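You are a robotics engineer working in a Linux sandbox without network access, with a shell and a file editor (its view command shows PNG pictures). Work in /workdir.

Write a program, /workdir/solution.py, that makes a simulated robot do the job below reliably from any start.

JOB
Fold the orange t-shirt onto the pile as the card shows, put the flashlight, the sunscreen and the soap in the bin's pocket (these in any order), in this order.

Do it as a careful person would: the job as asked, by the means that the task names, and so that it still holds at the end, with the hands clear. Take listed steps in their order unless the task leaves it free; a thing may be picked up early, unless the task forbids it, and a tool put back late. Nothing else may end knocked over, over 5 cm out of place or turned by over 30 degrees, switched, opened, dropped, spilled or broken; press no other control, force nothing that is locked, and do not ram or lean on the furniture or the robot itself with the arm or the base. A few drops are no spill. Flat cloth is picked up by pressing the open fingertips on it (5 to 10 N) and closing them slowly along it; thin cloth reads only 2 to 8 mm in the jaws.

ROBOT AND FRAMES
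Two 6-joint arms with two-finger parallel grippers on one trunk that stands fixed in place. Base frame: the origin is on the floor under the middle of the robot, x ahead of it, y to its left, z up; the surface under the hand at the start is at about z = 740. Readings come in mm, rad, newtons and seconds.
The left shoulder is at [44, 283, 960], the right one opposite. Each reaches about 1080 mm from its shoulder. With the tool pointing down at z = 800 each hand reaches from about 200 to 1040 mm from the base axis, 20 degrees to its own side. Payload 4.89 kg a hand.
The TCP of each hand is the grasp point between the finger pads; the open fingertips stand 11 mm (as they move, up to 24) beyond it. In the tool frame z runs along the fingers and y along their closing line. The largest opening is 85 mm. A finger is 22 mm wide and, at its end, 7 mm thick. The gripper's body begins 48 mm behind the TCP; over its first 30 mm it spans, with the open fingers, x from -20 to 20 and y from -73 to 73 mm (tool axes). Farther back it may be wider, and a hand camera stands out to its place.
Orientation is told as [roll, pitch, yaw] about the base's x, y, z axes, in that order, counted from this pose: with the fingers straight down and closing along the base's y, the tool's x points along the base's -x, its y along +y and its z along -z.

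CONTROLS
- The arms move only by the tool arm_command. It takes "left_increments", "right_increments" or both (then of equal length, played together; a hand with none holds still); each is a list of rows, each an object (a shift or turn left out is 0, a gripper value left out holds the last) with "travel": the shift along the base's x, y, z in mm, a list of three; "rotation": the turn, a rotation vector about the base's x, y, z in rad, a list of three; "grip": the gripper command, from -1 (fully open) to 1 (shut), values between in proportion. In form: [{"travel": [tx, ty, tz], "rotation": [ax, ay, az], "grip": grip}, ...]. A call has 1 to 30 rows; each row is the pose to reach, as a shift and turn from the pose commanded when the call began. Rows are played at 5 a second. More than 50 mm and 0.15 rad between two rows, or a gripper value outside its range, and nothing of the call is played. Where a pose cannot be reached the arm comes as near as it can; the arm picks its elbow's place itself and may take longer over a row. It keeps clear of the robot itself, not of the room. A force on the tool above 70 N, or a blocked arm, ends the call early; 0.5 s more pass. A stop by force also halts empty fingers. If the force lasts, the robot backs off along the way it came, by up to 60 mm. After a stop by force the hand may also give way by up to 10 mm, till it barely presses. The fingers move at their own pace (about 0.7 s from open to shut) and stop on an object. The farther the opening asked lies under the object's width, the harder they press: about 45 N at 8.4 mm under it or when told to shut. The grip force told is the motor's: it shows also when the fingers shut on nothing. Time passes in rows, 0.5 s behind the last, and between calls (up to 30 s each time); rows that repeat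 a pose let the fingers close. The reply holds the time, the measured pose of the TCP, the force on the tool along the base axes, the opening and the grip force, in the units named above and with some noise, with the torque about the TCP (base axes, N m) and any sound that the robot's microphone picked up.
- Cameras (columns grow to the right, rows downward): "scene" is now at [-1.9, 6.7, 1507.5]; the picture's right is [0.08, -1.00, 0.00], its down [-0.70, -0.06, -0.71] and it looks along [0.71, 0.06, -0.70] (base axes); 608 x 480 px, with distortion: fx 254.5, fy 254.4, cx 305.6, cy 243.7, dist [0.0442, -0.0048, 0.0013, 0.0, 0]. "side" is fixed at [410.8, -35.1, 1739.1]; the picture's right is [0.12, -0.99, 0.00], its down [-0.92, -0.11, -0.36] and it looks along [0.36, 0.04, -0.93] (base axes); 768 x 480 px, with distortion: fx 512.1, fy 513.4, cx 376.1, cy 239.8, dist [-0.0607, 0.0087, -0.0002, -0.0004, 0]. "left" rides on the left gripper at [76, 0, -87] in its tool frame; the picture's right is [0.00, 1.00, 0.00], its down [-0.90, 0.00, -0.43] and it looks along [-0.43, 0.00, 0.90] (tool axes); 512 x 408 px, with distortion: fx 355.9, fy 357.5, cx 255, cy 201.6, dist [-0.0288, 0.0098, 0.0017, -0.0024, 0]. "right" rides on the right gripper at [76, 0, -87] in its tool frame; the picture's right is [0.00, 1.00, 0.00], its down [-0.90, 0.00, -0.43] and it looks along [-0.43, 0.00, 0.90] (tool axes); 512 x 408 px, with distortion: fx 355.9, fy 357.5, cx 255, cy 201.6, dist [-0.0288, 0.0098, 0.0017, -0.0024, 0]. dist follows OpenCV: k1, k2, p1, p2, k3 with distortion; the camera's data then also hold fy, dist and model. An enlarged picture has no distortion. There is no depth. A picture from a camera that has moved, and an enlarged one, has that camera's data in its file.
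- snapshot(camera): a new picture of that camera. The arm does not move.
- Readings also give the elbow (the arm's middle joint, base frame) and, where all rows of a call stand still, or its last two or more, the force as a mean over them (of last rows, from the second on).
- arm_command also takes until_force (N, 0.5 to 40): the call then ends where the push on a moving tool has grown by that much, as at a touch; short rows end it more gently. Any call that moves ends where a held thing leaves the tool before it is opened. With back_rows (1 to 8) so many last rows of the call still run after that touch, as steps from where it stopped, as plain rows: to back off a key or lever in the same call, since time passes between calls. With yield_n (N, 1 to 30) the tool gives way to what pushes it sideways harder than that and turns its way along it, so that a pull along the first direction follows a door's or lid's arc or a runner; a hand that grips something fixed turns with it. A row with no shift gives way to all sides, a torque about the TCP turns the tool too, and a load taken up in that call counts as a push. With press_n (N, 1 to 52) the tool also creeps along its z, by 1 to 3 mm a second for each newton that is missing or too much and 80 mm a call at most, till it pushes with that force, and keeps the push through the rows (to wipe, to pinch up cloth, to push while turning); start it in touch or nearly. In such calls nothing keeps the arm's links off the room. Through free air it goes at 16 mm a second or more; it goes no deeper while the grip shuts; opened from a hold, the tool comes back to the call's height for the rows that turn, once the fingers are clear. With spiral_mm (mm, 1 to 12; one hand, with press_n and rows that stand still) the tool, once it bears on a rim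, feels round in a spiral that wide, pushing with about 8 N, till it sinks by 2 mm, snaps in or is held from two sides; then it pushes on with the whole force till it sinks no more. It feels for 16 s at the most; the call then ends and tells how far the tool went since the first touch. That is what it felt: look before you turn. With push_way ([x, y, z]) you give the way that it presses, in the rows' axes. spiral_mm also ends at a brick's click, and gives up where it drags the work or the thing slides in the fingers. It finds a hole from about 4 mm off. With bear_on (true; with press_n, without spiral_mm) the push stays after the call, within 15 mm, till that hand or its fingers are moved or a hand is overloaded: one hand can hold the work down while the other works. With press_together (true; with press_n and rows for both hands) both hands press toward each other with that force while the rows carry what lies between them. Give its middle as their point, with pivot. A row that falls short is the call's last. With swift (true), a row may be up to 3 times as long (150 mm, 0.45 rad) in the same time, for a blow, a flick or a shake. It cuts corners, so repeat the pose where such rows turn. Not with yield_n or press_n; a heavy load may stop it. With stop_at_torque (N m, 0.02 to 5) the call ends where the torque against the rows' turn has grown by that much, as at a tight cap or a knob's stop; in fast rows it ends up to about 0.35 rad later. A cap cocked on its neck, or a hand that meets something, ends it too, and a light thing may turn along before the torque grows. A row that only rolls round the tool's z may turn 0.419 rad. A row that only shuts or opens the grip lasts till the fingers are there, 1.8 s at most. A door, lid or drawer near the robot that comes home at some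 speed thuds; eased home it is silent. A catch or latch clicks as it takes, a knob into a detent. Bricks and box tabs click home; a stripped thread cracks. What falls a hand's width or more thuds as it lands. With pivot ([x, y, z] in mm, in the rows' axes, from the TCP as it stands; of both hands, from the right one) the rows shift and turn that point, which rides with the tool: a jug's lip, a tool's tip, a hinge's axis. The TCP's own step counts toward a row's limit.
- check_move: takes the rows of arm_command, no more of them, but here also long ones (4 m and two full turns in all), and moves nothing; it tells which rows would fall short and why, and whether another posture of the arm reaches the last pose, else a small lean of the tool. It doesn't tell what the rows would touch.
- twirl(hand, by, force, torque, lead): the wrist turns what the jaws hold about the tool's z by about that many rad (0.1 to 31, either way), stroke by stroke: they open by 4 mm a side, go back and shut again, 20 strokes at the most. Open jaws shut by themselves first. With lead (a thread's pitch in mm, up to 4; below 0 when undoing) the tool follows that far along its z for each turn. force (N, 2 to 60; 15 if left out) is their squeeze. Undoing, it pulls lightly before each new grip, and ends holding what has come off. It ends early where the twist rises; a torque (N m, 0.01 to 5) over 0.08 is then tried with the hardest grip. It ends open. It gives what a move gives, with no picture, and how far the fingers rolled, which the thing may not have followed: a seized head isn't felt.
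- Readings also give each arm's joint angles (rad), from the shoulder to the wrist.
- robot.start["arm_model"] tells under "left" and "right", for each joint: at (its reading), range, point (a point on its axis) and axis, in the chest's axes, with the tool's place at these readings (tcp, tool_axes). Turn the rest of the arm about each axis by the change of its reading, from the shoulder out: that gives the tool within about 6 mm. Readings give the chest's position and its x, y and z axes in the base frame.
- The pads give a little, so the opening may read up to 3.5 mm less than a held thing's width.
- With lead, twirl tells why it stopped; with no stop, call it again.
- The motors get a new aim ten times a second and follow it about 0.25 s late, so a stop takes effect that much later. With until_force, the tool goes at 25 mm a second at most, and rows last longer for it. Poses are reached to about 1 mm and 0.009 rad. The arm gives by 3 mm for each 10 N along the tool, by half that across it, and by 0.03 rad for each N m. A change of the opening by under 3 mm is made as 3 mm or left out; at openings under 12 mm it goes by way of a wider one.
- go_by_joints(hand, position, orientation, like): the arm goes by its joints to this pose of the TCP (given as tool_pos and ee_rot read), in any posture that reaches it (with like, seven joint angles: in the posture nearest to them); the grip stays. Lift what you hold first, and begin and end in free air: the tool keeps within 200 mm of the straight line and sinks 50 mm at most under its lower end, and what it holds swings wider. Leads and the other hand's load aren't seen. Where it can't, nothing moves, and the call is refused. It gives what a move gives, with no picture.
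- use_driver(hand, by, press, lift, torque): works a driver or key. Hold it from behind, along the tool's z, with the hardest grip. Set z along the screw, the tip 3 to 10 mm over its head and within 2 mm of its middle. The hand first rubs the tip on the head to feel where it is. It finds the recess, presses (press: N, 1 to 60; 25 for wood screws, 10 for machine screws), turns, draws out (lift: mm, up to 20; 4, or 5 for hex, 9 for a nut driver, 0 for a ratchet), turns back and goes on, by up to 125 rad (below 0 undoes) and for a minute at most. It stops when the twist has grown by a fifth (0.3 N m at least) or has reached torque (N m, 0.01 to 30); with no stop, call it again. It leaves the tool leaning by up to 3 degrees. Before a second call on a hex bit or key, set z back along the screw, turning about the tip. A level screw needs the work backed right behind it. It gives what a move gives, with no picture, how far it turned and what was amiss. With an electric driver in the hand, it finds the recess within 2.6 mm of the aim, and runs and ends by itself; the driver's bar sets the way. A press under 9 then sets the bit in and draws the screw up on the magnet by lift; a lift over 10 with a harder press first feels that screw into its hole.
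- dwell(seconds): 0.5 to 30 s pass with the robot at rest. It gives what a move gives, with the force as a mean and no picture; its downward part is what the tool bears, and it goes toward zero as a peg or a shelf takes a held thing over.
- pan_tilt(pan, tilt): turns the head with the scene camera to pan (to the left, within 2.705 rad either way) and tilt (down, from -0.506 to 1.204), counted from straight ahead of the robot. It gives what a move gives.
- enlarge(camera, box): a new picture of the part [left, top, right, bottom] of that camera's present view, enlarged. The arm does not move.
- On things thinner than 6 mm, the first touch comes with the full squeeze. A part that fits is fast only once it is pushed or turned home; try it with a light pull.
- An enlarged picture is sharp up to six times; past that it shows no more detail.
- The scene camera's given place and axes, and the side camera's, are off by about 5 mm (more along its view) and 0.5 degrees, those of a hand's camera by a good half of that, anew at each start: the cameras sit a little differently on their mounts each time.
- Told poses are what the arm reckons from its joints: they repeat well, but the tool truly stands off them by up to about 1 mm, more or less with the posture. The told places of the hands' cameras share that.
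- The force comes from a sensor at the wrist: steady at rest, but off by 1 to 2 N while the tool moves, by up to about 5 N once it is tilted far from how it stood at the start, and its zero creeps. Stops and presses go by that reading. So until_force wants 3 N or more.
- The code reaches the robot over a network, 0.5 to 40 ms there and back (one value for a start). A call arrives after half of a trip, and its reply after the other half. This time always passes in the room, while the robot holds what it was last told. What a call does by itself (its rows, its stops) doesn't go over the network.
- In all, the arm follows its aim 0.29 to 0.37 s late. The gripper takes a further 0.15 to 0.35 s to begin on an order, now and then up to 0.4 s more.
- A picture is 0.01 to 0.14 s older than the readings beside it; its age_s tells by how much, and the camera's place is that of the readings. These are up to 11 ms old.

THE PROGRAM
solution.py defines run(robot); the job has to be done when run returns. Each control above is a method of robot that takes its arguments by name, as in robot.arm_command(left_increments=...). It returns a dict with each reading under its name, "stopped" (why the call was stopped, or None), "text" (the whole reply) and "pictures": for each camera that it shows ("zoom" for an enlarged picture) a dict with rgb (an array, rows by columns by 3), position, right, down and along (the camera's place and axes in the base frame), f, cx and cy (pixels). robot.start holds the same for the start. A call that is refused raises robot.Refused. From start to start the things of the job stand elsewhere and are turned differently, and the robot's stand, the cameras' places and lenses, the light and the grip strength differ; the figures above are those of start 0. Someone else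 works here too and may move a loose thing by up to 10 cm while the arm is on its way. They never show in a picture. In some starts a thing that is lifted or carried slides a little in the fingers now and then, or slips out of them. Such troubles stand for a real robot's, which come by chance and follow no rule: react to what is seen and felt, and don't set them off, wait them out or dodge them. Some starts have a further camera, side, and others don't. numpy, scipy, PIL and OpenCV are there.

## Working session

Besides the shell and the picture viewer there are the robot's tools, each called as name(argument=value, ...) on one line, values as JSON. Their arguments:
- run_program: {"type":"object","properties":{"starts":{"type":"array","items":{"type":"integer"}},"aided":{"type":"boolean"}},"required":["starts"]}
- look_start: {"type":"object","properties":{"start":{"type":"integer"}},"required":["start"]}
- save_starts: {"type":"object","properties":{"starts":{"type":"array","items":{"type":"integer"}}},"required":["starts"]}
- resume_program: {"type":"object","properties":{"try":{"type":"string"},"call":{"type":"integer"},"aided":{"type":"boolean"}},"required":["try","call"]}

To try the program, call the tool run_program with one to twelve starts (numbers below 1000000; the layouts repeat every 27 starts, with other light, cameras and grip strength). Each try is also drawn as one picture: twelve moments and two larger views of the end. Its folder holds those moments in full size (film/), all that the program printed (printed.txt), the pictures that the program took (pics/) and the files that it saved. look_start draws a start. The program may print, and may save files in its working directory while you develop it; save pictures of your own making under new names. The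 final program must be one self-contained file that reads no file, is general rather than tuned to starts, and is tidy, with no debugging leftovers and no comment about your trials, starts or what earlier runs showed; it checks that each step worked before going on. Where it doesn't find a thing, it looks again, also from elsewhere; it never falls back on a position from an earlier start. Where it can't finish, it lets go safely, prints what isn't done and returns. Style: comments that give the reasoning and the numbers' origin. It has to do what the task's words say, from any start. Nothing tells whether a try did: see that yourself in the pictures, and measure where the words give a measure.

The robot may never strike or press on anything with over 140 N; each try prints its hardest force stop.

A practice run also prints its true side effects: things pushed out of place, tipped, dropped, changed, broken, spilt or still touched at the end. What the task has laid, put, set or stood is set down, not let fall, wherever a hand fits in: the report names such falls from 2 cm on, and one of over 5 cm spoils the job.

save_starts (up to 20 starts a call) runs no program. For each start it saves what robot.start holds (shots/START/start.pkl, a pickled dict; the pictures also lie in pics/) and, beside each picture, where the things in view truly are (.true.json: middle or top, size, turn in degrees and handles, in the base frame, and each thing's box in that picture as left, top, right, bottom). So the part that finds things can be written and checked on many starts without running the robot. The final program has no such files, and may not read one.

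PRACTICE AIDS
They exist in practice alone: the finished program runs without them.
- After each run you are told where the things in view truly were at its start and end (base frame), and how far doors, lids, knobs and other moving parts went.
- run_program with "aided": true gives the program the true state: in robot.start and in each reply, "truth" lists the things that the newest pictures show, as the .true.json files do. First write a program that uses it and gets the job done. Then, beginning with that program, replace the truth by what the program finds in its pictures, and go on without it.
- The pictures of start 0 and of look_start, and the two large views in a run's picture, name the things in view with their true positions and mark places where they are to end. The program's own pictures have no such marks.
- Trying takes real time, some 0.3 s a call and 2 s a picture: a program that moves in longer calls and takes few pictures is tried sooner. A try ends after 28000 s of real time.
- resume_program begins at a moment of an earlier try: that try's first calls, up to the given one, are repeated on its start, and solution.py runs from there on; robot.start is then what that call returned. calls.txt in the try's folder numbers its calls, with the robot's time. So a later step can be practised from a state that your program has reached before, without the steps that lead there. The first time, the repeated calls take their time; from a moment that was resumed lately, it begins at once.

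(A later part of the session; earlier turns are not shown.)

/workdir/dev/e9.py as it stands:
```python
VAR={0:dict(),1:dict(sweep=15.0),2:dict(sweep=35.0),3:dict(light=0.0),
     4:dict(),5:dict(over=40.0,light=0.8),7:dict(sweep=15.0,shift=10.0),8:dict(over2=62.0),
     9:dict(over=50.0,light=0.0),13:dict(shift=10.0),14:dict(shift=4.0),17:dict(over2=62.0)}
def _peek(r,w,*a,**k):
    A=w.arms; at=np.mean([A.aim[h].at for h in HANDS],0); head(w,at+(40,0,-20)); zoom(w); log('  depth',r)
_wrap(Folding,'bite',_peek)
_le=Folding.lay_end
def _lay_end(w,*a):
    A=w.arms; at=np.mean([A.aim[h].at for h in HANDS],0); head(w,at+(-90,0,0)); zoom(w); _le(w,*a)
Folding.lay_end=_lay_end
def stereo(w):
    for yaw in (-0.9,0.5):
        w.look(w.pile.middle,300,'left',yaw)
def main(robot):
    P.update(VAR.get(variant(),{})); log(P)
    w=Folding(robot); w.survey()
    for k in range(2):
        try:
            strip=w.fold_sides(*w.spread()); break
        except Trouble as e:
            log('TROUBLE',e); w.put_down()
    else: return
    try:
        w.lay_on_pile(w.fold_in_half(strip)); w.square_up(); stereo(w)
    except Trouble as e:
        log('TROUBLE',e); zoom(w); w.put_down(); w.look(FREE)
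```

View /workdir/view/a.png

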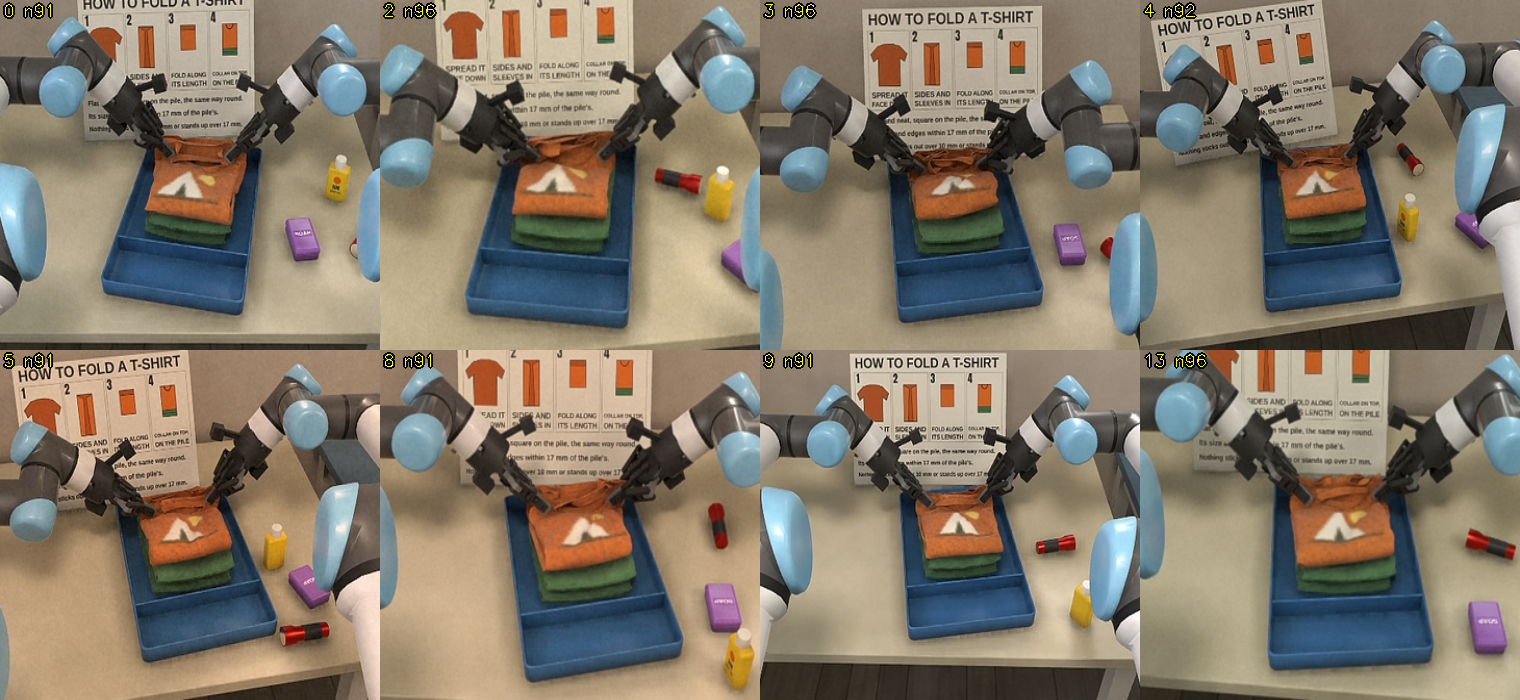

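View /workdir/view/b.png

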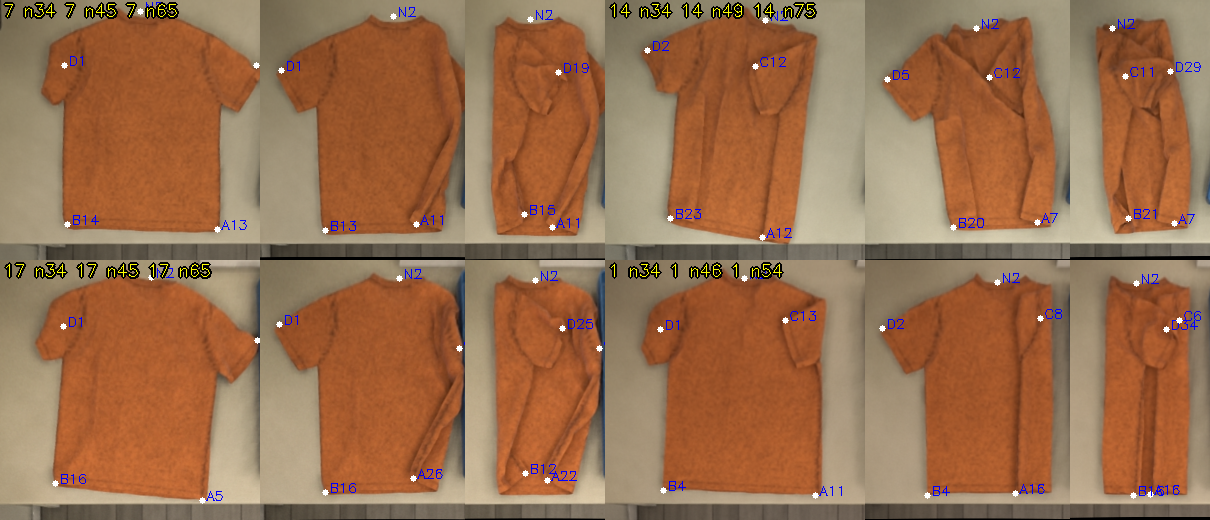

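```bash
cd /workdir; ls; ls dev; wc -l dev/p*.py dev/hooks.py dev/e9.py; cat dev/p1_base.py
```

```text
__pycache__
dev
pics
runs
shots
solution.py
start0
view
cal.py
devutil.py
dry.py
e1.py
e10.py
e2.py
e3.py
e4.py
e5.py
e6.py
e7.py
e8.py
e9.py
ev.py
ev2.py
feas.py
fin.py
fin2.py
fin3.py
flat.py
geo.py
hooks.py
layouts.py
lib7.py
mock.py
mont.py
old
p1_base.py
p2_vision.py
p3_work.py
p4_shirt.py
runs.py
sheet.py
st.py
t_fit.py
tr.sh
x.sh
xlib.py
zooms.py
  389 dev/p1_base.py
  178 dev/p2_vision.py
  214 dev/p3_work.py
  340 dev/p4_shirt.py
   69 dev/hooks.py
   26 dev/e9.py
 1216 total
import itertools

import numpy as np
import cv2
from scipy import ndimage, optimize
from scipy.spatial.transform import Rotation

HANDS = ("left", "right")
OTHER = {"left": "right", "right": "left"}
SIDE = {"left": 1.0, "right": -1.0}


class Trouble(Exception):
    """A step did not work out; the caller may try it anew."""


def vec(*v):
    return np.array(v, float)


def unit(v):
    v = np.asarray(v, float)
    return v / max(np.linalg.norm(v), 1e-9)


def heading(a):
    return vec(np.cos(a), np.sin(a))


def angle(v):
    return float(np.arctan2(v[1], v[0]))


def perp(v):
    return vec(-v[1], v[0])


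def wrap(a, period=2 * np.pi):
    return (a + period / 2) % period - period / 2


def dist(a, b):
    return float(np.linalg.norm(np.asarray(a, float) - b))


def turn2(a):
    return np.array([[np.cos(a), -np.sin(a)], [np.sin(a), np.cos(a)]])


def turn3(a):
    return Rotation.from_rotvec([0, 0, a]).as_matrix()


# ----------------------------------------------------------------------------------------------
# Arms. All places are in the table's frame: x from its front edge inward, y to the left, z up
# from its top.
# ----------------------------------------------------------------------------------------------

TOOL_DOWN = np.diag([-1.0, 1.0, -1.0])
TIP = 24.0                        # the shut fingertips stand this far beyond the TCP
FAST, BRISK = 600.0, 400.0        # mm/s for an empty hand, and for one that carries the shirt
CAMERA = vec(76, 0, -87)          # the hand camera, in the tool's frame


def tip_length(opening):
    """The fingertips swing on 57 mm links: 24 mm beyond the TCP when shut, 11 mm when open."""
    return TIP - 57.0 + np.sqrt(57.0 ** 2 - (opening / 2 - 6.0) ** 2)


class Pose:
    """Where the shut fingertips are, the yaw of the hand, and its lean: a level vector towards
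    where the fingers point, as long as their angle from the vertical. At yaw 0 the jaws close
    along y and the camera is on the -x side."""

    def __init__(self, at, yaw=0.0, lean=(0.0, 0.0)):
        self.at, self.yaw, self.lean = np.array(at, float), float(yaw), np.array(lean, float)

    @property
    def axes(self):
        return Rotation.from_rotvec([self.lean[1], -self.lean[0], 0]).as_matrix() @ turn3(self.yaw) @ TOOL_DOWN

    @property
    def tcp(self):
        return self.at - TIP * self.axes[:, 2]

    def moved(self, dx=0.0, dy=0.0, dz=0.0):
        return Pose(self.at + (dx, dy, dz), self.yaw, self.lean)

    def to(self, xy=None, z=None):
        return Pose([*(self.at[:2] if xy is None else xy[:2]), self.at[2] if z is None else z], self.yaw, self.lean)

    def towards(self, other, s):
        return Pose(self.at + s * (other.at - self.at), self.yaw + s * (other.yaw - self.yaw),
                    self.lean + s * (other.lean - self.lean))

    @staticmethod
    def of(tcp, axes, near_yaw):
        z = axes[:, 2]
        lean = unit(z[:2]) * np.arccos(np.clip(-z[2], -1, 1))
        upright = Rotation.from_rotvec([-lean[1], lean[0], 0]).as_matrix() @ axes @ TOOL_DOWN
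        return Pose(tcp + TIP * z, near_yaw + wrap(angle(upright[:, 0]) - near_yaw), lean)


class Arms:
    """Moves the hands along lists of poses and knows what they can reach."""

    # From robot.start["arm_model"]: upper arm plus forearm 817 mm, the wrist 134 mm to the inner
    # side and 100 mm on, the TCP 242 mm from the wrist, the wrist's first joint within 4.76 rad
    # and its last within 3.05 rad. The limits here keep a margin.
    UPPER, FOREARM, OFFSET, WRIST, TOOL = 425.0, 392.0, 134.0, 100.0, 242.0
    STRETCH, BEND, ROLL = 803.0, 4.68, 2.9
    TRUNK = 200.0         # a low forearm has to end this far ahead of the arm's foot to clear the trunk
    HOUSING = 70.0        # radius of the wrist's housings, with 10 mm to spare
    # The table as a flight of steps, each given by its upper front left corner: its top, the bin
    # with the pile, and the things to the right of the bin.
    STEPS = ((0, 2000, 0), (0, 0, 46), (20, -290, 96))

    def __init__(self, robot):
        self.robot = robot
        self.reply = robot.start
        self.origin, self.yaw = vec(0, 0, 740), 0.0
        self.wall = np.inf
        self.aim = {}
        self.set_frame(self.origin, 0.0)

    def set_frame(self, origin, yaw):
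        self.origin, self.yaw, self.turn = np.array(origin, float), yaw, turn3(yaw)
        chest = np.array(self.robot.start["chest position"])
        self.foot = {h: self.from_base(chest + self.robot.start["arm_model"][h]["point"][0]) for h in HANDS}
        self.ahead = self.turn.T @ vec(1, 0, 0)
        for hand in HANDS:
            self.aim[hand] = self.measured(hand)

    def from_base(self, p):
        return self.turn.T @ (np.asarray(p, float) - self.origin)

    def to_base(self, p):
        return self.turn @ np.asarray(p, float) + self.origin

    def measured(self, hand):
        axes = self.turn.T @ Rotation.from_euler("xyz", self.reply[hand + "_ee_rot"]).as_matrix() @ TOOL_DOWN
        tcp = self.from_base(self.reply[hand + "_tool_pos"])
        return Pose.of(tcp, axes, self.arm_plane(hand, tcp - self.TOOL * axes[:, 2]))

    def force(self, hand):
        return self.turn.T @ np.array(self.reply[hand + "_force"])

    def opening(self, hand):
        return self.reply[hand + "_grip_width"]

    def arm_plane(self, hand, wrist):
        """The heading of the upright plane in which the arm bends."""
        x, y = np.moveaxis(wrist[..., :2] - self.foot[hand][:2], -1, 0)
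        return np.arctan2(y, x) + SIDE[hand] * np.arcsin(np.minimum(1.0, self.OFFSET / np.hypot(x, y)))

    def reaches(self, hand, at, yaw, lean):
        """Whether the arm reaches these poses, with its forearm clear of the trunk, of the wall on
        the left and of what stands on the table. The arguments may be arrays of poses."""
        lean = np.asarray(lean, float)
        tilt = np.linalg.norm(lean, axis=-1, keepdims=True)
        along = np.concatenate([lean * np.sinc(tilt / np.pi), -np.cos(tilt)], -1)
        wrist = at - (self.TOOL + TIP) * along
        plane = self.arm_plane(hand, wrist)
        across = np.stack([-np.sin(plane), np.cos(plane), 0 * plane], -1)
        link = np.cross(along, across)
        square = np.linalg.norm(link, axis=-1)      # near 0 the wrist's first and last axes line up
        link = link / square[..., None]
        end = wrist - self.WRIST * link + SIDE[hand] * self.OFFSET * across
        arm = end - self.foot[hand]
        span = np.linalg.norm(arm, axis=-1)
        out = np.stack([np.cos(plane), np.sin(plane), 0 * plane], -1)
        forearm = np.arctan2((arm * out).sum(-1), arm[..., 2]) + np.arccos(np.clip(
            (self.FOREARM ** 2 + span ** 2 - self.UPPER ** 2) / (2 * self.FOREARM * span), -1, 1))
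        bend = forearm + np.arctan2((along * out).sum(-1), -along[..., 2])
        # The link, set upright again with the hand, points where the last joint reads 0.
        zero = link[..., :2] + link[..., 2:] * along[..., :2] / (1 - along[..., 2:])
        roll = yaw - plane - wrap(np.arctan2(zero[..., 1], zero[..., 0]) - plane)
        good = ((span > 230) & (span < self.STRETCH) & (np.abs(roll) < self.ROLL) & (square > 0.45) & (bend < self.BEND)
                & ((arm @ self.ahead > self.TRUNK) | (arm[..., 2] > 60))
                & (np.maximum(end[..., 1], wrist[..., 1]) + self.HOUSING + 15 < self.wall))
        forearm = np.sin(forearm)[..., None] * out + np.cos(forearm)[..., None] * vec(0, 0, 1)
        for back, radius in ((0, self.HOUSING), (120, 55), (240, 55)):
            for corner in self.STEPS:
                good &= np.linalg.norm(np.maximum((end - back * forearm - corner) * (-1, 1, 1), 0), axis=-1) > radius
        return good

    def balls(self, hand, pose):
        """The arm as a chain of balls: their middles and radii, with the room that the robot's own
        check leaves between its arms."""
        along, foot = pose.axes[:, 2], self.foot[hand]
        wrist = pose.tcp - self.TOOL * along
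        across = vec(*perp(heading(self.arm_plane(hand, wrist))), 0)
        inner = -SIDE[hand] * self.OFFSET * across
        bend = wrist - self.WRIST * unit(np.cross(along, across))
        end = bend - inner
        span = dist(end, foot)
        part = (self.UPPER ** 2 - self.FOREARM ** 2 + span ** 2) / (2 * span)
        elbow = foot + part * unit(end - foot) + np.sqrt(max(self.UPPER ** 2 - part ** 2, 0)) * np.cross(unit(end - foot), across)
        links = ((foot + inner, elbow + inner, 85), (elbow + inner, elbow, 85), (elbow, end, 68), (end, bend, 62),
                 (bend, wrist, 62), (wrist, pose.tcp - 60 * along, 60), (pose.tcp - 60 * along, pose.at, 30),
                 (pose.tcp - 87 * along, pose.tcp + pose.axes @ CAMERA, 40))
        return (np.concatenate([np.linspace(a, b, 9) for a, b, _ in links]), np.repeat([r for _, _, r in links], 9))

    def room(self, hand, pose, other=None):
        """The gap between this arm and the other one, which stands where it is unless told."""
        (a, ra), (b, rb) = self.balls(hand, pose), self.balls(OTHER[hand], other or self.aim[OTHER[hand]])
        return (np.linalg.norm(a[:, None] - b, axis=-1) - ra[:, None] - rb).min()

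    def leaning(self, hand, at, yaw, most=1.2, least=0.0):
        """The pose at this place that leans least, or None if there is none."""
        at = np.asarray(at, float)
        out = angle(at - self.foot[hand]) + vec(0, 0.4, -0.4, 0.8, -0.8, 1.2, -1.2)
        leans = (np.arange(least, most + 0.01, 0.04)[:, None, None] * heading(out).T).reshape(-1, 2)
        good = self.reaches(hand, at, yaw, leans)
        return Pose(at, yaw, leans[np.argmax(good)]) if good.any() else None

    def nearest(self, hand, at, yaw, most=1.2, least=0.0):
        """As leaning, but a place out of reach is drawn in towards the arm."""
        at = np.array(at, float)
        for _ in range(40):
            pose = self.leaning(hand, at, yaw, most, least)
            if pose:
                return pose
            at[:2] += 12 * unit(self.foot[hand][:2] - at[:2])
        raise Trouble("the %s arm cannot reach %s" % (hand, at.round()))

    def poses(self, places, yaws, leans, level=False):
        """Poses at these places and yaws, for one hand or both, that the arms reach without meeting,
        leaning as nearly as they can as asked; None if there are none. With level, a hand adds
        lean only about the line between its fingertips."""
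        grid = np.arange(-1.4, 1.41, 0.1)
        free = np.stack(np.meshgrid(grid, grid), -1).reshape(-1, 2)
        options = []
        for hand, place in places.items():
            tried = leans[hand] + (np.arange(-0.85, 0.86, 0.05)[:, None] * heading(yaws[hand]) if level else free)
            tried = tried[(np.linalg.norm(tried, axis=1) < (0.9 if level else 1.45))
                          & self.reaches(hand, place, yaws[hand], tried)]
            cost = np.sum((tried - leans[hand]) ** 2, axis=1)
            options.append([(cost[k], Pose(place, yaws[hand], tried[k])) for k in np.argsort(cost)[:40]])
        for choice in sorted(itertools.product(*options), key=lambda choice: sum(cost for cost, _ in choice))[:400]:
            poses = {hand: pose for hand, (_, pose) in zip(places, choice)}
            # Hands that come down on the table need room on the way there too.
            if len(poses) == 1 or all(self.room("left", poses["left"].moved(dz=a), poses["right"].moved(dz=b)) > 8
                                      for a, b in ((0, 0), (70, 0), (0, 70))[:3 if level else 1]):
                return poses
        return None

    def call(self, name, **args):
        reply = getattr(self.robot, name)(**args)
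        if "left_tool_pos" in reply:
            self.reply = reply
        return reply

    def play(self, rows, **options):
        """rows: hand -> list of (pose, opening or None), one for each fifth of a second."""
        for first in range(0, len(next(iter(rows.values()))), 30):
            args = {}
            for hand, steps in rows.items():
                start, out = self.aim[hand], []
                for pose, opening in steps[first:first + 30]:
                    row = {"travel": (self.turn @ (pose.tcp - start.tcp)).tolist(),
                           "rotation": (self.turn @ Rotation.from_matrix(pose.axes @ start.axes.T).as_rotvec()).tolist()}
                    if opening is not None:
                        row["grip"] = float(np.clip(1 - opening / 42.5, -1, 1))
                    out.append(row)
                args[hand + "_increments"] = out
            stopped = self.call("arm_command", **args, **options)["stopped"]
            # Rows count from the commanded pose, which is not told: carry it along, and take the
            # reading instead after a stop, a shortfall, or for a hand at rest and free.
            for hand in HANDS:
                now = self.measured(hand)
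                if hand in rows:
                    self.aim[hand] = rows[hand][first:first + 30][-1][0]
                    if stopped or dist(now.at, self.aim[hand].at) > 25:
                        self.aim[hand] = now
                elif np.linalg.norm(self.force(hand)) < 2:
                    self.aim[hand] = now
            if stopped:
                return stopped
        return None

    def rows(self, paths, speed):
        """The rows for these paths, and whether they have to be swift."""
        last = {h: self.aim[h] for h in paths}
        rows = {h: [] for h in paths}
        swift = False
        for k in range(max(len(p) for p in paths.values())):
            goal, count = {}, 1
            for hand, path in paths.items():
                point = path[min(k, len(path) - 1)]
                pose, opening, pace = (*point, speed)[:3] if isinstance(point, tuple) else (point, None, speed)
                goal[hand] = pose, opening
                spin = np.hypot(pose.yaw - last[hand].yaw, dist(pose.lean, last[hand].lean))
                # A plain row may go 50 mm and 0.15 rad, a swift one three times that.
                count = max(count, int(np.ceil((dist(pose.at, last[hand].at) + 12 * spin) / (pace / 5))),
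                            int(np.ceil(spin / (0.13 if pace <= 225 else min(0.4, pace / 1500)))))
                swift = swift or pace > 225
            for hand, (pose, opening) in goal.items():
                rows[hand] += [(last[hand].towards(pose, (i + 1) / count), opening) for i in range(count)]
                last[hand] = pose
        return rows, swift

    def move(self, paths, speed=225.0, **options):
        """paths: hand -> waypoints, each a pose or (pose, opening[, speed]); the waypoints of two
        hands are passed together. Speeds are in mm/s. Returns why it was stopped, if it was."""
        rows, swift = self.rows(paths, speed)
        return self.play(rows, **options, **({"swift": True} if swift else {}))

    def travel(self, paths):
        """Moves empty hands fast: together, or one after the other where the arms would meet."""
        def gap(stages):
            now, least = dict(self.aim), 0.0
            for stage in stages:
                for row in zip(*self.rows(stage, FAST)[0].values()):
                    now.update((hand, pose) for hand, (pose, _) in zip(stage, row))
                    least = min(least, self.room("left", now["left"], now["right"]))
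            return least

        plans = [[paths]] + [[{h: paths[h]} for h in order if h in paths] for order in (HANDS, HANDS[::-1])]
        for stage in max(plans, key=gap):
            stopped = self.move(stage, FAST)
            if stopped:
                raise Trouble("a move was stopped: %s" % stopped)

    def go(self, hand, *path, **options):
        return self.move({hand: path}, **options)

    def picture(self, camera, box=None):
        if box is None:
            shot = self.call("snapshot", camera=camera)["pictures"][camera]
        else:
            shot = self.call("enlarge", camera=camera, box=[int(v) for v in box])["pictures"]["zoom"]
        return View(shot, self)


class View:
    """A picture and its camera, in the table's frame."""

    def __init__(self, shot, arms):
        self.rgb = np.ascontiguousarray(shot["rgb"])
        self.position = arms.from_base(shot["position"])
        self.axes = np.array([arms.turn.T @ np.asarray(shot[k], float) for k in ("right", "down", "along")])
        self.lens = np.array([[shot["f"], 0, shot["cx"]], [0, shot.get("fy") or shot["f"], shot["cy"]], [0, 0, 1]])
        self.dist = np.zeros(5) if shot.get("dist") is None else np.asarray(shot["dist"], float)

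    def project(self, points):
        x, y, z = np.moveaxis((np.asarray(points, float) - self.position) @ self.axes.T, -1, 0)
        x, y = x / np.maximum(z, 1), y / np.maximum(z, 1)
        k1, k2, p1, p2, k3 = self.dist
        r2 = np.minimum(x * x + y * y, 3.0)
        gain = 1 + r2 * (k1 + r2 * (k2 + r2 * k3))
        x, y = x * gain + 2 * p1 * x * y + p2 * (r2 + 2 * x * x), y * gain + p1 * (r2 + 2 * y * y) + 2 * p2 * x * y
        return np.stack([x, y], -1) * self.lens[[0, 1], [0, 1]] + self.lens[:2, 2]

    def rays(self, pixels):
        flat = cv2.undistortPoints(np.asarray(pixels, float).reshape(-1, 1, 2), self.lens, self.dist)[:, 0]
        return np.column_stack([flat, np.ones(len(flat))]) @ self.axes

    def on_plane(self, pixels, z):
        rays = self.rays(pixels)
        return (self.position + rays * ((z - self.position[2]) / np.minimum(rays[:, 2:], -1e-3)))[:, :2]


class Plan:
    """A view redrawn as seen from straight above, for things at height z. Rows run along x and
    columns along y."""

    def __init__(self, view, low, high, z=0.0, step=2.0):
        self.low, self.step = np.array(low, float), step
        x, y = np.meshgrid(np.arange(low[0], high[0], step), np.arange(low[1], high[1], step), indexing="ij")
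        self.xy = np.stack([x, y], -1)
        self.pixels = view.project(np.stack([x, y, np.full_like(x, z)], -1)).astype(np.float32)
        self.rgb = self.sample(view.rgb)
        self.seen = self.sample(np.full(view.rgb.shape[:2], 255, np.uint8)) == 255

    def sample(self, image):
        return cv2.remap(image, self.pixels[..., 0], self.pixels[..., 1], cv2.INTER_LINEAR)

    def at(self, image, points, order=1):
        index = (np.asarray(points, float) - self.low) / self.step
        return ndimage.map_coordinates(image.astype(np.float32), np.moveaxis(index, -1, 0), order=order, mode="nearest")

    def outline(self, mask):
        """The outline of the mask's largest part, anticlockwise seen from above."""
        found = cv2.findContours(mask.astype(np.uint8), cv2.RETR_EXTERNAL, cv2.CHAIN_APPROX_NONE)[0]
        points = max(found, key=cv2.contourArea)[:, 0, ::-1] * self.step + self.low
        return points if cv2.contourArea(points.astype(np.float32), True) > 0 else points[::-1]
```

```bash
cd /workdir; cat dev/p2_vision.py
```

```text
# ----------------------------------------------------------------------------------------------
# Seeing
# ----------------------------------------------------------------------------------------------

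TABLE_TINT = vec(0.08, -0.19)     # log(red / green) and log(blue / green) of the table top
TABLE_WIDTH = 1235.0              # its left edge stands at a wall
BIN = vec(400.0, 265.0)           # length and width at the rim
PILE = vec(229.0, 189.0)          # length and width of the folded shirts in it
RIM, PILE_TOP = 36.0, 46.0


class Tints:
    """Colours as log ratios to green. They hardly change with shade, and the camera's cast is
    taken out by way of the table, which then reads 0, 0."""

    def __init__(self, rgb, blur=0.8):
        light = np.log(cv2.GaussianBlur(rgb.astype(np.float32), (0, 0), blur) + 4)
        self.light = light[..., 1]
        red, blue = light[..., 0] - self.light, light[..., 2] - self.light
        top = (np.hypot(red - TABLE_TINT[0], blue - TABLE_TINT[1]) < 0.12) & (self.light > 4.4)
        cast = (np.median(red[top]), np.median(blue[top])) if top.sum() > 200 else TABLE_TINT
        self.red, self.blue = red - cast[0], blue - cast[1]
        self.table_light = np.median(self.light[top]) if top.sum() > 200 else 5.1

    # Thresholds lie about half way between the table and the thing: the shirt reads (0.48, -0.36),
    # the pile (-0.35, -0.19) and the bin (-0.53, 0.50).
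    @property
    def orange(self):
        return (self.red > 0.24) & (self.blue < 0.02) & (self.red - self.blue > 0.36)

    @property
    def green(self):
        return (self.red < -0.18) & (self.blue < 0.1)

    @property
    def bin_blue(self):
        return (self.red < -0.25) & (self.blue > 0.25)


def opened(mask, size=3):
    return cv2.morphologyEx(mask.astype(np.uint8), cv2.MORPH_OPEN, np.ones((size, size), np.uint8)) > 0


def closed(mask, size):
    disc = cv2.getStructuringElement(cv2.MORPH_ELLIPSE, (size, size))
    return cv2.morphologyEx(mask.astype(np.uint8), cv2.MORPH_CLOSE, disc) > 0


def largest(mask):
    labels, count = ndimage.label(mask)
    return labels == 1 + np.argmax(np.bincount(labels.ravel())[1:]) if count else mask


class Box:
    """A rectangle: its middle, the heading of its length, and its length and width."""

    def __init__(self, middle, yaw=0.0, size=(0, 0)):
        self.middle, self.yaw, self.size = np.array(middle, float), float(yaw), np.array(size, float)

    @staticmethod
    def around(points, near_yaw=0.0):
        middle, size, degrees = cv2.minAreaRect(np.asarray(points, np.float32))
        yaw = near_yaw + wrap(np.radians(degrees) - near_yaw, np.pi / 2)
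        return Box(middle, yaw, size if abs(np.cos(yaw - np.radians(degrees))) > 0.5 else size[::-1])

    def local(self, points):
        return (np.asarray(points, float)[..., :2] - self.middle) @ turn2(self.yaw)

    def place(self, points):
        return self.middle + np.asarray(points, float) @ turn2(self.yaw).T

    @property
    def corners(self):
        return self.place(np.array([[-1, -1], [1, -1], [1, 1], [-1, 1]]) * self.size / 2)

    def clearance(self, points):
        """How far the points lie outside; negative inside."""
        over = np.abs(self.local(points)) - self.size / 2
        return np.linalg.norm(np.maximum(over, 0), axis=-1) + np.minimum(over.max(-1), 0)


def find_pile(view, low, high):
    """The outline of the green pile, or None. Seen from aslant, the outline has its near part low
    down and its far part, which tapers, half way up: 16 mm above the table on average."""
    plan = Plan(view, low, high, 16.0)
    mask = largest(opened(plan.sample(Tints(view.rgb).green.astype(np.float32)) > 0.5, 5))
    return plan.outline(mask) if mask.sum() * plan.step ** 2 > 15000 else None


def find_bin(view, pile_middle):
    """The rim of the bin that the pile lies in, or None unless it is seen whole."""
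    plan = Plan(view, pile_middle - 330, pile_middle + 330, RIM)
    tints = Tints(view.rgb)
    mask = largest(opened(plan.sample((tints.bin_blue | tints.green).astype(np.float32)) > 0.5))
    if not mask.any():
        return None
    box = Box.around(plan.outline(mask))
    return Box(box.middle, box.yaw, BIN) if np.all(np.abs(box.size - BIN) < 25) else None


def find_edge(view, point, yaws, gaps, span):
    """A table edge: the line with a heading out of yaws, a distance out of gaps short of the point,
    where the dark floor gives way to the bright top most clearly. span is the part of the line that
    is looked at. Returns the heading across the edge, the distance and the mean step in brightness."""
    fine = gaps[1] - gaps[0]
    plan = Plan(view, point - 300 * fine, point + 300 * fine, 0.0, fine)
    tints = Tints(view.rgb)
    light, seen = plan.sample(tints.light), ndimage.binary_erosion(plan.seen, iterations=3)
    top = plan.sample((np.hypot(tints.red, tints.blue) < 0.12).astype(np.float32))
    along = np.arange(span[0], span[1], 10.0)
    best = (0.0, 0.0, 0.0)
    for yaw in yaws:
        line = point - gaps[:, None, None] * heading(yaw) + along[:, None] * perp(heading(yaw))
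        inner, outer = line + 2 * fine * heading(yaw), line - 2 * fine * heading(yaw)
        step = np.clip(plan.at(light, inner) - plan.at(light, outer), 0, 1.5) * plan.at(top, inner)
        score = (step * plan.at(seen, outer, 0)).mean(1)
        if score.max() > best[2]:
            best = (yaw, gaps[np.argmax(score)], score.max())
    return best


# The shirt lying flat, measured in a picture of it: along from the middle of its hem, and across.
# The sleeves, which reach 245 mm from its middle, are left out because they lie as they fall.
LENGTH, NECK, HALF_BODY, ARMPIT = 441.0, 428.0, 152.0, 257.0
HEM_LINE = [(0, 0), (0, HALF_BODY), (ARMPIT - 30, HALF_BODY)]
TOP_LINE = [(NECK, 0), (LENGTH, 49), (410, 100)]
SEAMS = np.concatenate([np.linspace(a, b, int(dist(a, b) / 12) + 2) * (1, side) for line in (HEM_LINE, TOP_LINE)
                        for a, b in zip(line, line[1:]) for side in (1, -1)])


class Cloth:
    """The orange shirt as one view shows it, taken to lie at height z."""

    def __init__(self, view, z=3.0):
        self.plan = Plan(view, (-160, -460), (600, 720), z)
        orange = largest(closed(opened(self.plan.sample(Tints(view.rgb).orange.astype(np.float32)) > 0.5), 5))
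        self.mask = ndimage.binary_fill_holes(orange)
        self.area = self.mask.sum() * self.plan.step ** 2
        if self.area < 4000:
            raise Trouble("the shirt is not in view")
        # The print on the chest leaves holes of some 3000 mm2 in the orange.
        self.print_shows = (self.mask & ~orange).sum() * self.plan.step ** 2 > 900
        self.points = self.plan.xy[self.mask]
        self.outline = self.plan.outline(self.mask)
        self.whole = bool(self.plan.seen[ndimage.binary_dilation(self.mask, iterations=2)].all())

    def tip(self, score, reach=35.0):
        """The point of the outline that scores best, and the direction from it into the cloth."""
        ring = np.roll(self.outline, -int(np.argmax(score)), 0)
        far = np.linalg.norm(ring - ring[0], axis=1) > reach
        ahead, behind = ring[np.argmax(far)] - ring[0], ring[::-1][np.argmax(far[::-1])] - ring[0]
        return ring[0], heading(angle(ahead) + (angle(behind) - angle(ahead)) % (2 * np.pi) / 2)

    def edge(self, frame, way, at, band=8.0):
        """How far the cloth reaches in a direction (one of the frame's axes, either way), at this
        place on the frame's other axis."""
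        local = frame.local(self.outline)
        near = np.abs(local[:, int(way[0] != 0)] - at) < band
        return (local[near] @ way).max() if near.any() else -np.inf

    def body(self, yaws, right=HALF_BODY, left=HALF_BODY):
        """Fits the flat shirt's outline, folded in to these half widths, starting from each of these
        headings. Returns its frame, from the hem's middle towards the collar, and how far each
        point of SEAMS lies inside."""
        seams = np.column_stack([SEAMS[:, 0], np.clip(SEAMS[:, 1], -right, left)])
        depth = self.plan.step * (ndimage.distance_transform_edt(self.mask) - ndimage.distance_transform_edt(~self.mask))

        def misfit(p):
            return self.plan.at(depth, Box(p[:2], p[2] / 200).place(seams))

        fits = [optimize.least_squares(misfit, [*(self.points.mean(0) - 230 * heading(yaw)), 200 * yaw], loss="cauchy",
                                       f_scale=8, jac=lambda p: np.column_stack(
                                           [(misfit(p + step) - misfit(p - step)) / 4 for step in 2 * np.eye(3)]))
                for yaw in yaws]
        best = min(fits, key=lambda fit: fit.cost).x
        return Box(best[:2], wrap(best[2] / 200)), misfit(best)
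```

```bash
cd /workdir; cat dev/p3_work.py
```

```text
# ----------------------------------------------------------------------------------------------
# The work place and the moves that handle cloth
# ----------------------------------------------------------------------------------------------

FREE = vec(235.0, 270.0)          # the middle of the free part of the table, left of the bin


class Work:
    def __init__(self, robot):
        self.arms = Arms(robot)
        self.bin = self.pile = None
        self.bulk = {}        # for a hand that holds cloth: the way it leaves the fingers, counted from the yaw

    def survey(self):
        """Finds the table, the bin and the pile, and sets the table's frame."""
        arms = self.arms
        view = View(arms.robot.start["pictures"]["scene"], arms)
        pile = Box.around(find_pile(view, (-200, -1200), (1300, 1200))).middle
        yaw, gap, _ = find_edge(view, pile, angle(pile) + np.radians(np.arange(-40, 40, 1.0)),
                                np.arange(220, 450, 3.0), (-250, 450))
        _, right, _ = find_edge(view, pile, [yaw + np.pi / 2], np.arange(250, 600, 3.0), (-250, 250))
        # The head sees the lower edge of the table's front, which seems 22 mm nearer.
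        gap -= 22
        arms.set_frame(arms.to_base([*(pile - gap * heading(yaw) + 160 * perp(heading(yaw))), 0]), yaw)
        arms.wall = TABLE_WIDTH - right - 160
        arms.move({h: [arms.aim[h].to(z=max(arms.aim[h].at[2], 330)), pose] for h, pose in
                   (("left", self.view_pose("left", (170, 300))), ("right", self.view_pose("right", (250, -230), 520)))},
                  FAST)
        views = {h: arms.picture(h) for h in HANDS}
        pile = Box.around(find_pile(views["right"], (0, -450), (600, 150))).middle
        box = find_bin(views["right"], pile)
        yaw, gap, _ = find_edge(views["left"], vec(200, 250), np.radians(np.arange(-2, 2.1, 0.25)),
                                np.arange(160, 240, 1.5), (-250, 250))
        origin = vec(200, 250) - gap * heading(yaw)
        origin += perp(heading(yaw)) * np.max((box.corners - origin) @ perp(heading(yaw)))
        self.bin = Box((box.middle - origin) @ turn2(yaw), box.yaw - yaw, BIN)
        self.pile = Box(self.bin.place((53, 0)), self.bin.yaw, PILE)
        arms.wall -= origin[1]
        arms.set_frame(arms.to_base([*origin, 0]), arms.yaw + yaw)

    def view_pose(self, hand, target, height=620.0, yaw=0.0):
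        """A pose from which the hand's camera has the target amid the part of its picture that the
        fingers leave free: that lies 0.34 rad ahead of the tool's axis."""
        for tilt in np.arange(0.06, 0.9, 0.06):
            for way in (0, 0.3, -0.3, 0.6, -0.6, 0.9, -0.9):
                pose = Pose((0, 0, 0), yaw + way, tilt * heading(yaw + way))
                camera = vec(*(target - height * np.tan(tilt + 0.34) * heading(pose.yaw)), height)
                pose.at = camera - pose.axes @ (CAMERA - (0, 0, TIP))
                if self.arms.reaches(hand, pose.at, pose.yaw, pose.lean):
                    return pose
        raise Trouble("the %s camera cannot see %s" % (hand, target))

    def rise(self, hand, z=130.0):
        """The waypoint that takes a low hand straight up, clear of everything on the table."""
        now = self.arms.aim[hand]
        return self.arms.nearest(hand, now.to(z=max(z, now.at[2])).at, now.yaw, 1.45, np.linalg.norm(now.lean))

    def rest_pose(self, hand):
        """High up in front of its own shoulder, out of the other arm's way."""
        arms = self.arms
        return arms.nearest(hand, (*(arms.foot[hand] + 520 * arms.ahead)[:2], 400), angle(arms.ahead))

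    def travel(self, paths):
        """Moves empty hands. One that has no path and holds nothing goes to rest meanwhile."""
        for hand in HANDS:
            if hand not in paths and hand not in self.bulk and dist(self.arms.aim[hand].at, self.rest_pose(hand).at) > 20:
                paths[hand] = [self.rise(hand), self.rest_pose(hand)]
        if paths:
            self.arms.travel(paths)

    def look(self, target, height=620.0, hand="left", yaw=0.0):
        """A view of the target by this hand's camera, with its fingers open."""
        pose = self.view_pose(hand, vec(*target), height, yaw)
        self.travel({hand: [(self.rise(hand), 85.0), pose, pose]})
        return self.arms.picture(hand)

    def clear_of_bin(self, pose, opening):
        """Whether the fingers and the camera stay off the bin's rim."""
        fingers = [(x, s * (opening / 2 + wide), TIP - back) for x in (-12, 12) for s in (-1, 1)
                   for wide, back in ((8, 0), (22, 40))]
        camera = [(x, y, z) for x in (55, 105) for y in (-25, 25) for z in (-110, -65)]
        points = pose.tcp + np.array(fingers + camera) @ pose.axes.T
        return not np.any((self.bin.clearance(points) < 6) & (points[:, 2] < RIM + 14)) and points[8:, 2].min() > 12

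    def pinch_pose(self, hand, place, yaw, opening, slack=0.6, height=0.0):
        """The pose that sets both fingertips on the table round this place, with a yaw near the one
        asked or its reverse, or None. The hand leans only about the line between its fingertips,
        so that both touch."""
        arms = self.arms
        if place[0] < 6:
            return None
        turn, flip, tilt = (a.ravel() for a in np.meshgrid(
            np.linspace(-slack, slack, 13), np.arange(-2, 3) * np.pi, np.arange(-0.8, 0.81, 0.05)))
        yaws = yaw + turn + flip
        way = heading(yaws).T
        # A leaning finger touches with its rear corner, 11 mm from its middle.
        at = np.column_stack([place + way * np.clip(40 * tilt, -8, 8)[:, None], height + 11 * np.abs(np.sin(tilt))])
        lean = way * tilt[:, None]
        good = arms.reaches(hand, at, yaws, lean) & arms.reaches(hand, at + (0, 0, 70), yaws, lean)
        cost = 1.5 * np.abs(tilt) + np.abs(turn) + 0.1 * np.abs(yaws - angle(place - arms.foot[hand][:2]))
        for k in [k for k in np.argsort(cost) if good[k]][:150]:
            pose = Pose(at[k], yaws[k], lean[k])
            if self.clear_of_bin(pose, opening) and (OTHER[hand] not in self.bulk
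                                                     or min(arms.room(hand, pose.moved(dz=dz)) for dz in (0, 70)) > 0):
                return pose
        return None

    def touch(self, hand, pose, deeper):
        """Goes down from over this pose till the fingers bear on something. Returns the pose that
        presses a little deeper: the arm gives 0.3 mm for each newton."""
        if not self.arms.go(hand, pose.moved(dz=-10), until_force=4):
            raise Trouble("the fingers met nothing")
        return self.arms.aim[hand].moved(dz=-deeper)

    def pinch(self, poses, opening, inward, above=12.0, deeper=1.3):
        """Presses the open fingertips of each hand on the cloth, with about 6 N, and shuts them
        along it. inward is the way from there into the cloth."""
        arms = self.arms
        self.travel({h: [(self.rise(h, 70), opening), (pose.moved(dz=70), opening), (pose.moved(dz=above), opening, 200)]
                     for h, pose in poses.items()})
        pressed = {h: self.touch(h, pose, deeper) for h, pose in poses.items()}
        # The fingers grow longer as they shut, and the hand rises with them.
        arms.play({h: [(pose.moved(dz=0.8 * (TIP - tip_length(opening))), 0.0)] for h, pose in pressed.items()})
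        for hand, pose in poses.items():
            self.bulk[hand] = angle(inward) - pose.yaw
        self.check_hold()

    def pinch_tip(self, hand, tip, inward, above=12.0):
        place = tip + 17 * inward
        pose = self.pinch_pose(hand, place, angle(inward), 40.0, 1.2, PILE_TOP * (self.pile.clearance(place) < -10))
        if pose is None:
            raise Trouble("the %s hand cannot get at the shirt" % hand)
        self.pinch({hand: pose}, 40.0, inward, above)

    def check_hold(self):
        # Cloth reads 1.7 mm or more in the jaws, and empty jaws 0.
        for hand in self.bulk:
            if self.arms.opening(hand) < 0.8:
                raise Trouble("the %s hand has no hold of the shirt" % hand)

    def carry(self, waypoints, speed):
        """Moves the hands that hold the cloth. Each waypoint gives a pose for each of them."""
        stopped = self.arms.move({h: [point[h] for point in waypoints] for h in waypoints[0]}, speed)
        if stopped:
            raise Trouble("the move was stopped: %s" % stopped)
        self.check_hold()

    def let_go(self, hands, away=(0.0, 0.0)):
        """Opens just enough to free the cloth, and fully once the fingers have drawn off it."""
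        arms = self.arms
        arms.move({h: [(arms.aim[h], 26.0), (arms.aim[h].moved(*away, 20), 26.0), (arms.aim[h].moved(*away, 45), 50.0)]
                   for h in hands})
        for hand in hands:
            self.bulk.pop(hand, None)

    def yaw_for(self, hand, way):
        """The yaw at which the held cloth leaves the fingers towards this heading."""
        plane = angle(self.arms.aim[hand].at - self.arms.foot[hand])
        return plane + np.clip(wrap(way - self.bulk[hand] - plane), -2.5, 2.5)

    def press_paths(self, hand, places, yaws, slack, height):
        """Lists of poses that keep both open fingertips on the cloth along these places, with these
        yaws or their reverse, give or take slack; the most upright first."""
        turn, flip, tilt = (a.ravel() for a in np.meshgrid(
            np.linspace(-slack, slack, 11), np.arange(-3, 4) * np.pi, np.arange(-0.8, 0.81, 0.1)))
        yaws = yaws + (turn + flip)[:, None]
        lean = tilt[:, None, None] * np.moveaxis(heading(yaws), 0, -1)
        z = height + 11 * np.abs(np.sin(tilt)) - (TIP - tip_length(85.0)) * np.cos(tilt)
        at = np.concatenate([np.broadcast_to(places, lean.shape), np.broadcast_to(z[:, None, None], (*yaws.shape, 1))], -1)
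        good = (self.arms.reaches(hand, at, yaws, lean) & self.arms.reaches(hand, at + (0, 0, 65), yaws, lean)).all(1)
        cost = np.abs(tilt) + 0.2 * np.abs(turn) + 0.05 * np.abs(yaws.mean(1) + 0.5 * SIDE[hand])
        paths = [[Pose(*pose) for pose in zip(at[k], yaws[k], lean[k])] for k in np.argsort(cost) if good[k]]
        return [path for path in paths[:80] if self.clear_of_bin(path[-1], 85.0)]

    def slide(self, frames, spots=((0, 0),), slack=np.pi / 2, height=0.0, deeper=2.2):
        """Slides the cloth from the first of these frames through the others. The open fingertips
        press on it at one or two spots of the frame, side by side across it give or take slack. Cloth
        holds on the pads and on itself better than on what it lies on, so it follows as one piece."""
        arms = self.arms
        steps = [Box(a.middle + s * (b.middle - a.middle), a.yaw + s * (b.yaw - a.yaw))
                 for a, b in zip(frames, frames[1:]) for s in np.linspace(0, 1, 5)]
        yaws = np.array([step.yaw for step in steps])

        def ways(hand, spot):
            return self.press_paths(hand, [step.place(spot) for step in steps], yaws, slack, height)

        pairs = itertools.product(ways("right", spots[0])[:8], ways("left", spots[1])) if len(spots) == 2 else ()
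        both = ({"right": right, "left": left} for right, left in pairs
                if all(arms.room("left", left[k].moved(dz=a), right[k].moved(dz=b)) > 8
                       for k, a, b in ((0, 22, 0), (0, 0, 0), (0, 65, 65), (-1, 0, 0))))
        single = ({hand: path} for hand in HANDS for path in ways(hand, np.mean(spots, 0)))
        paths = next(itertools.chain(both, single), None)
        if paths is None:
            raise Trouble("the hands cannot slide the shirt there")
        self.travel({h: [(self.rise(h), 85.0), path[0].moved(dz=65), (path[0].moved(dz=22), 85.0, 200)]
                     for h, path in paths.items()})
        for hand, path in paths.items():
            dz = self.touch(hand, path[0], deeper).at[2] - path[0].at[2]
            paths[hand] = [pose.moved(dz=dz) for pose in (*path, path[-1], path[-1].moved(dz=40))]
        arms.move(paths, 130)

    def put_down(self):
        """After a mishap, lays down whatever the hands hold of the shirt on the free part of the table."""
        arms = self.arms
        holding = [hand for hand in self.bulk if arms.opening(hand) > 0.8]
        keep = ["left"] if "left" in holding else holding
        if set(self.bulk) - set(keep):
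            self.let_go(set(self.bulk) - set(keep))
        for hand in keep:
            self.travel({})
            yaw = arms.aim[hand].yaw
            path = [self.rise(hand, 300), *[arms.nearest(hand, (x, FREE[1], z), yaw) for x, z in ((200, 480), (330, 50))]]
            arms.go(hand, *path, speed=BRISK)
            self.let_go([hand])
```

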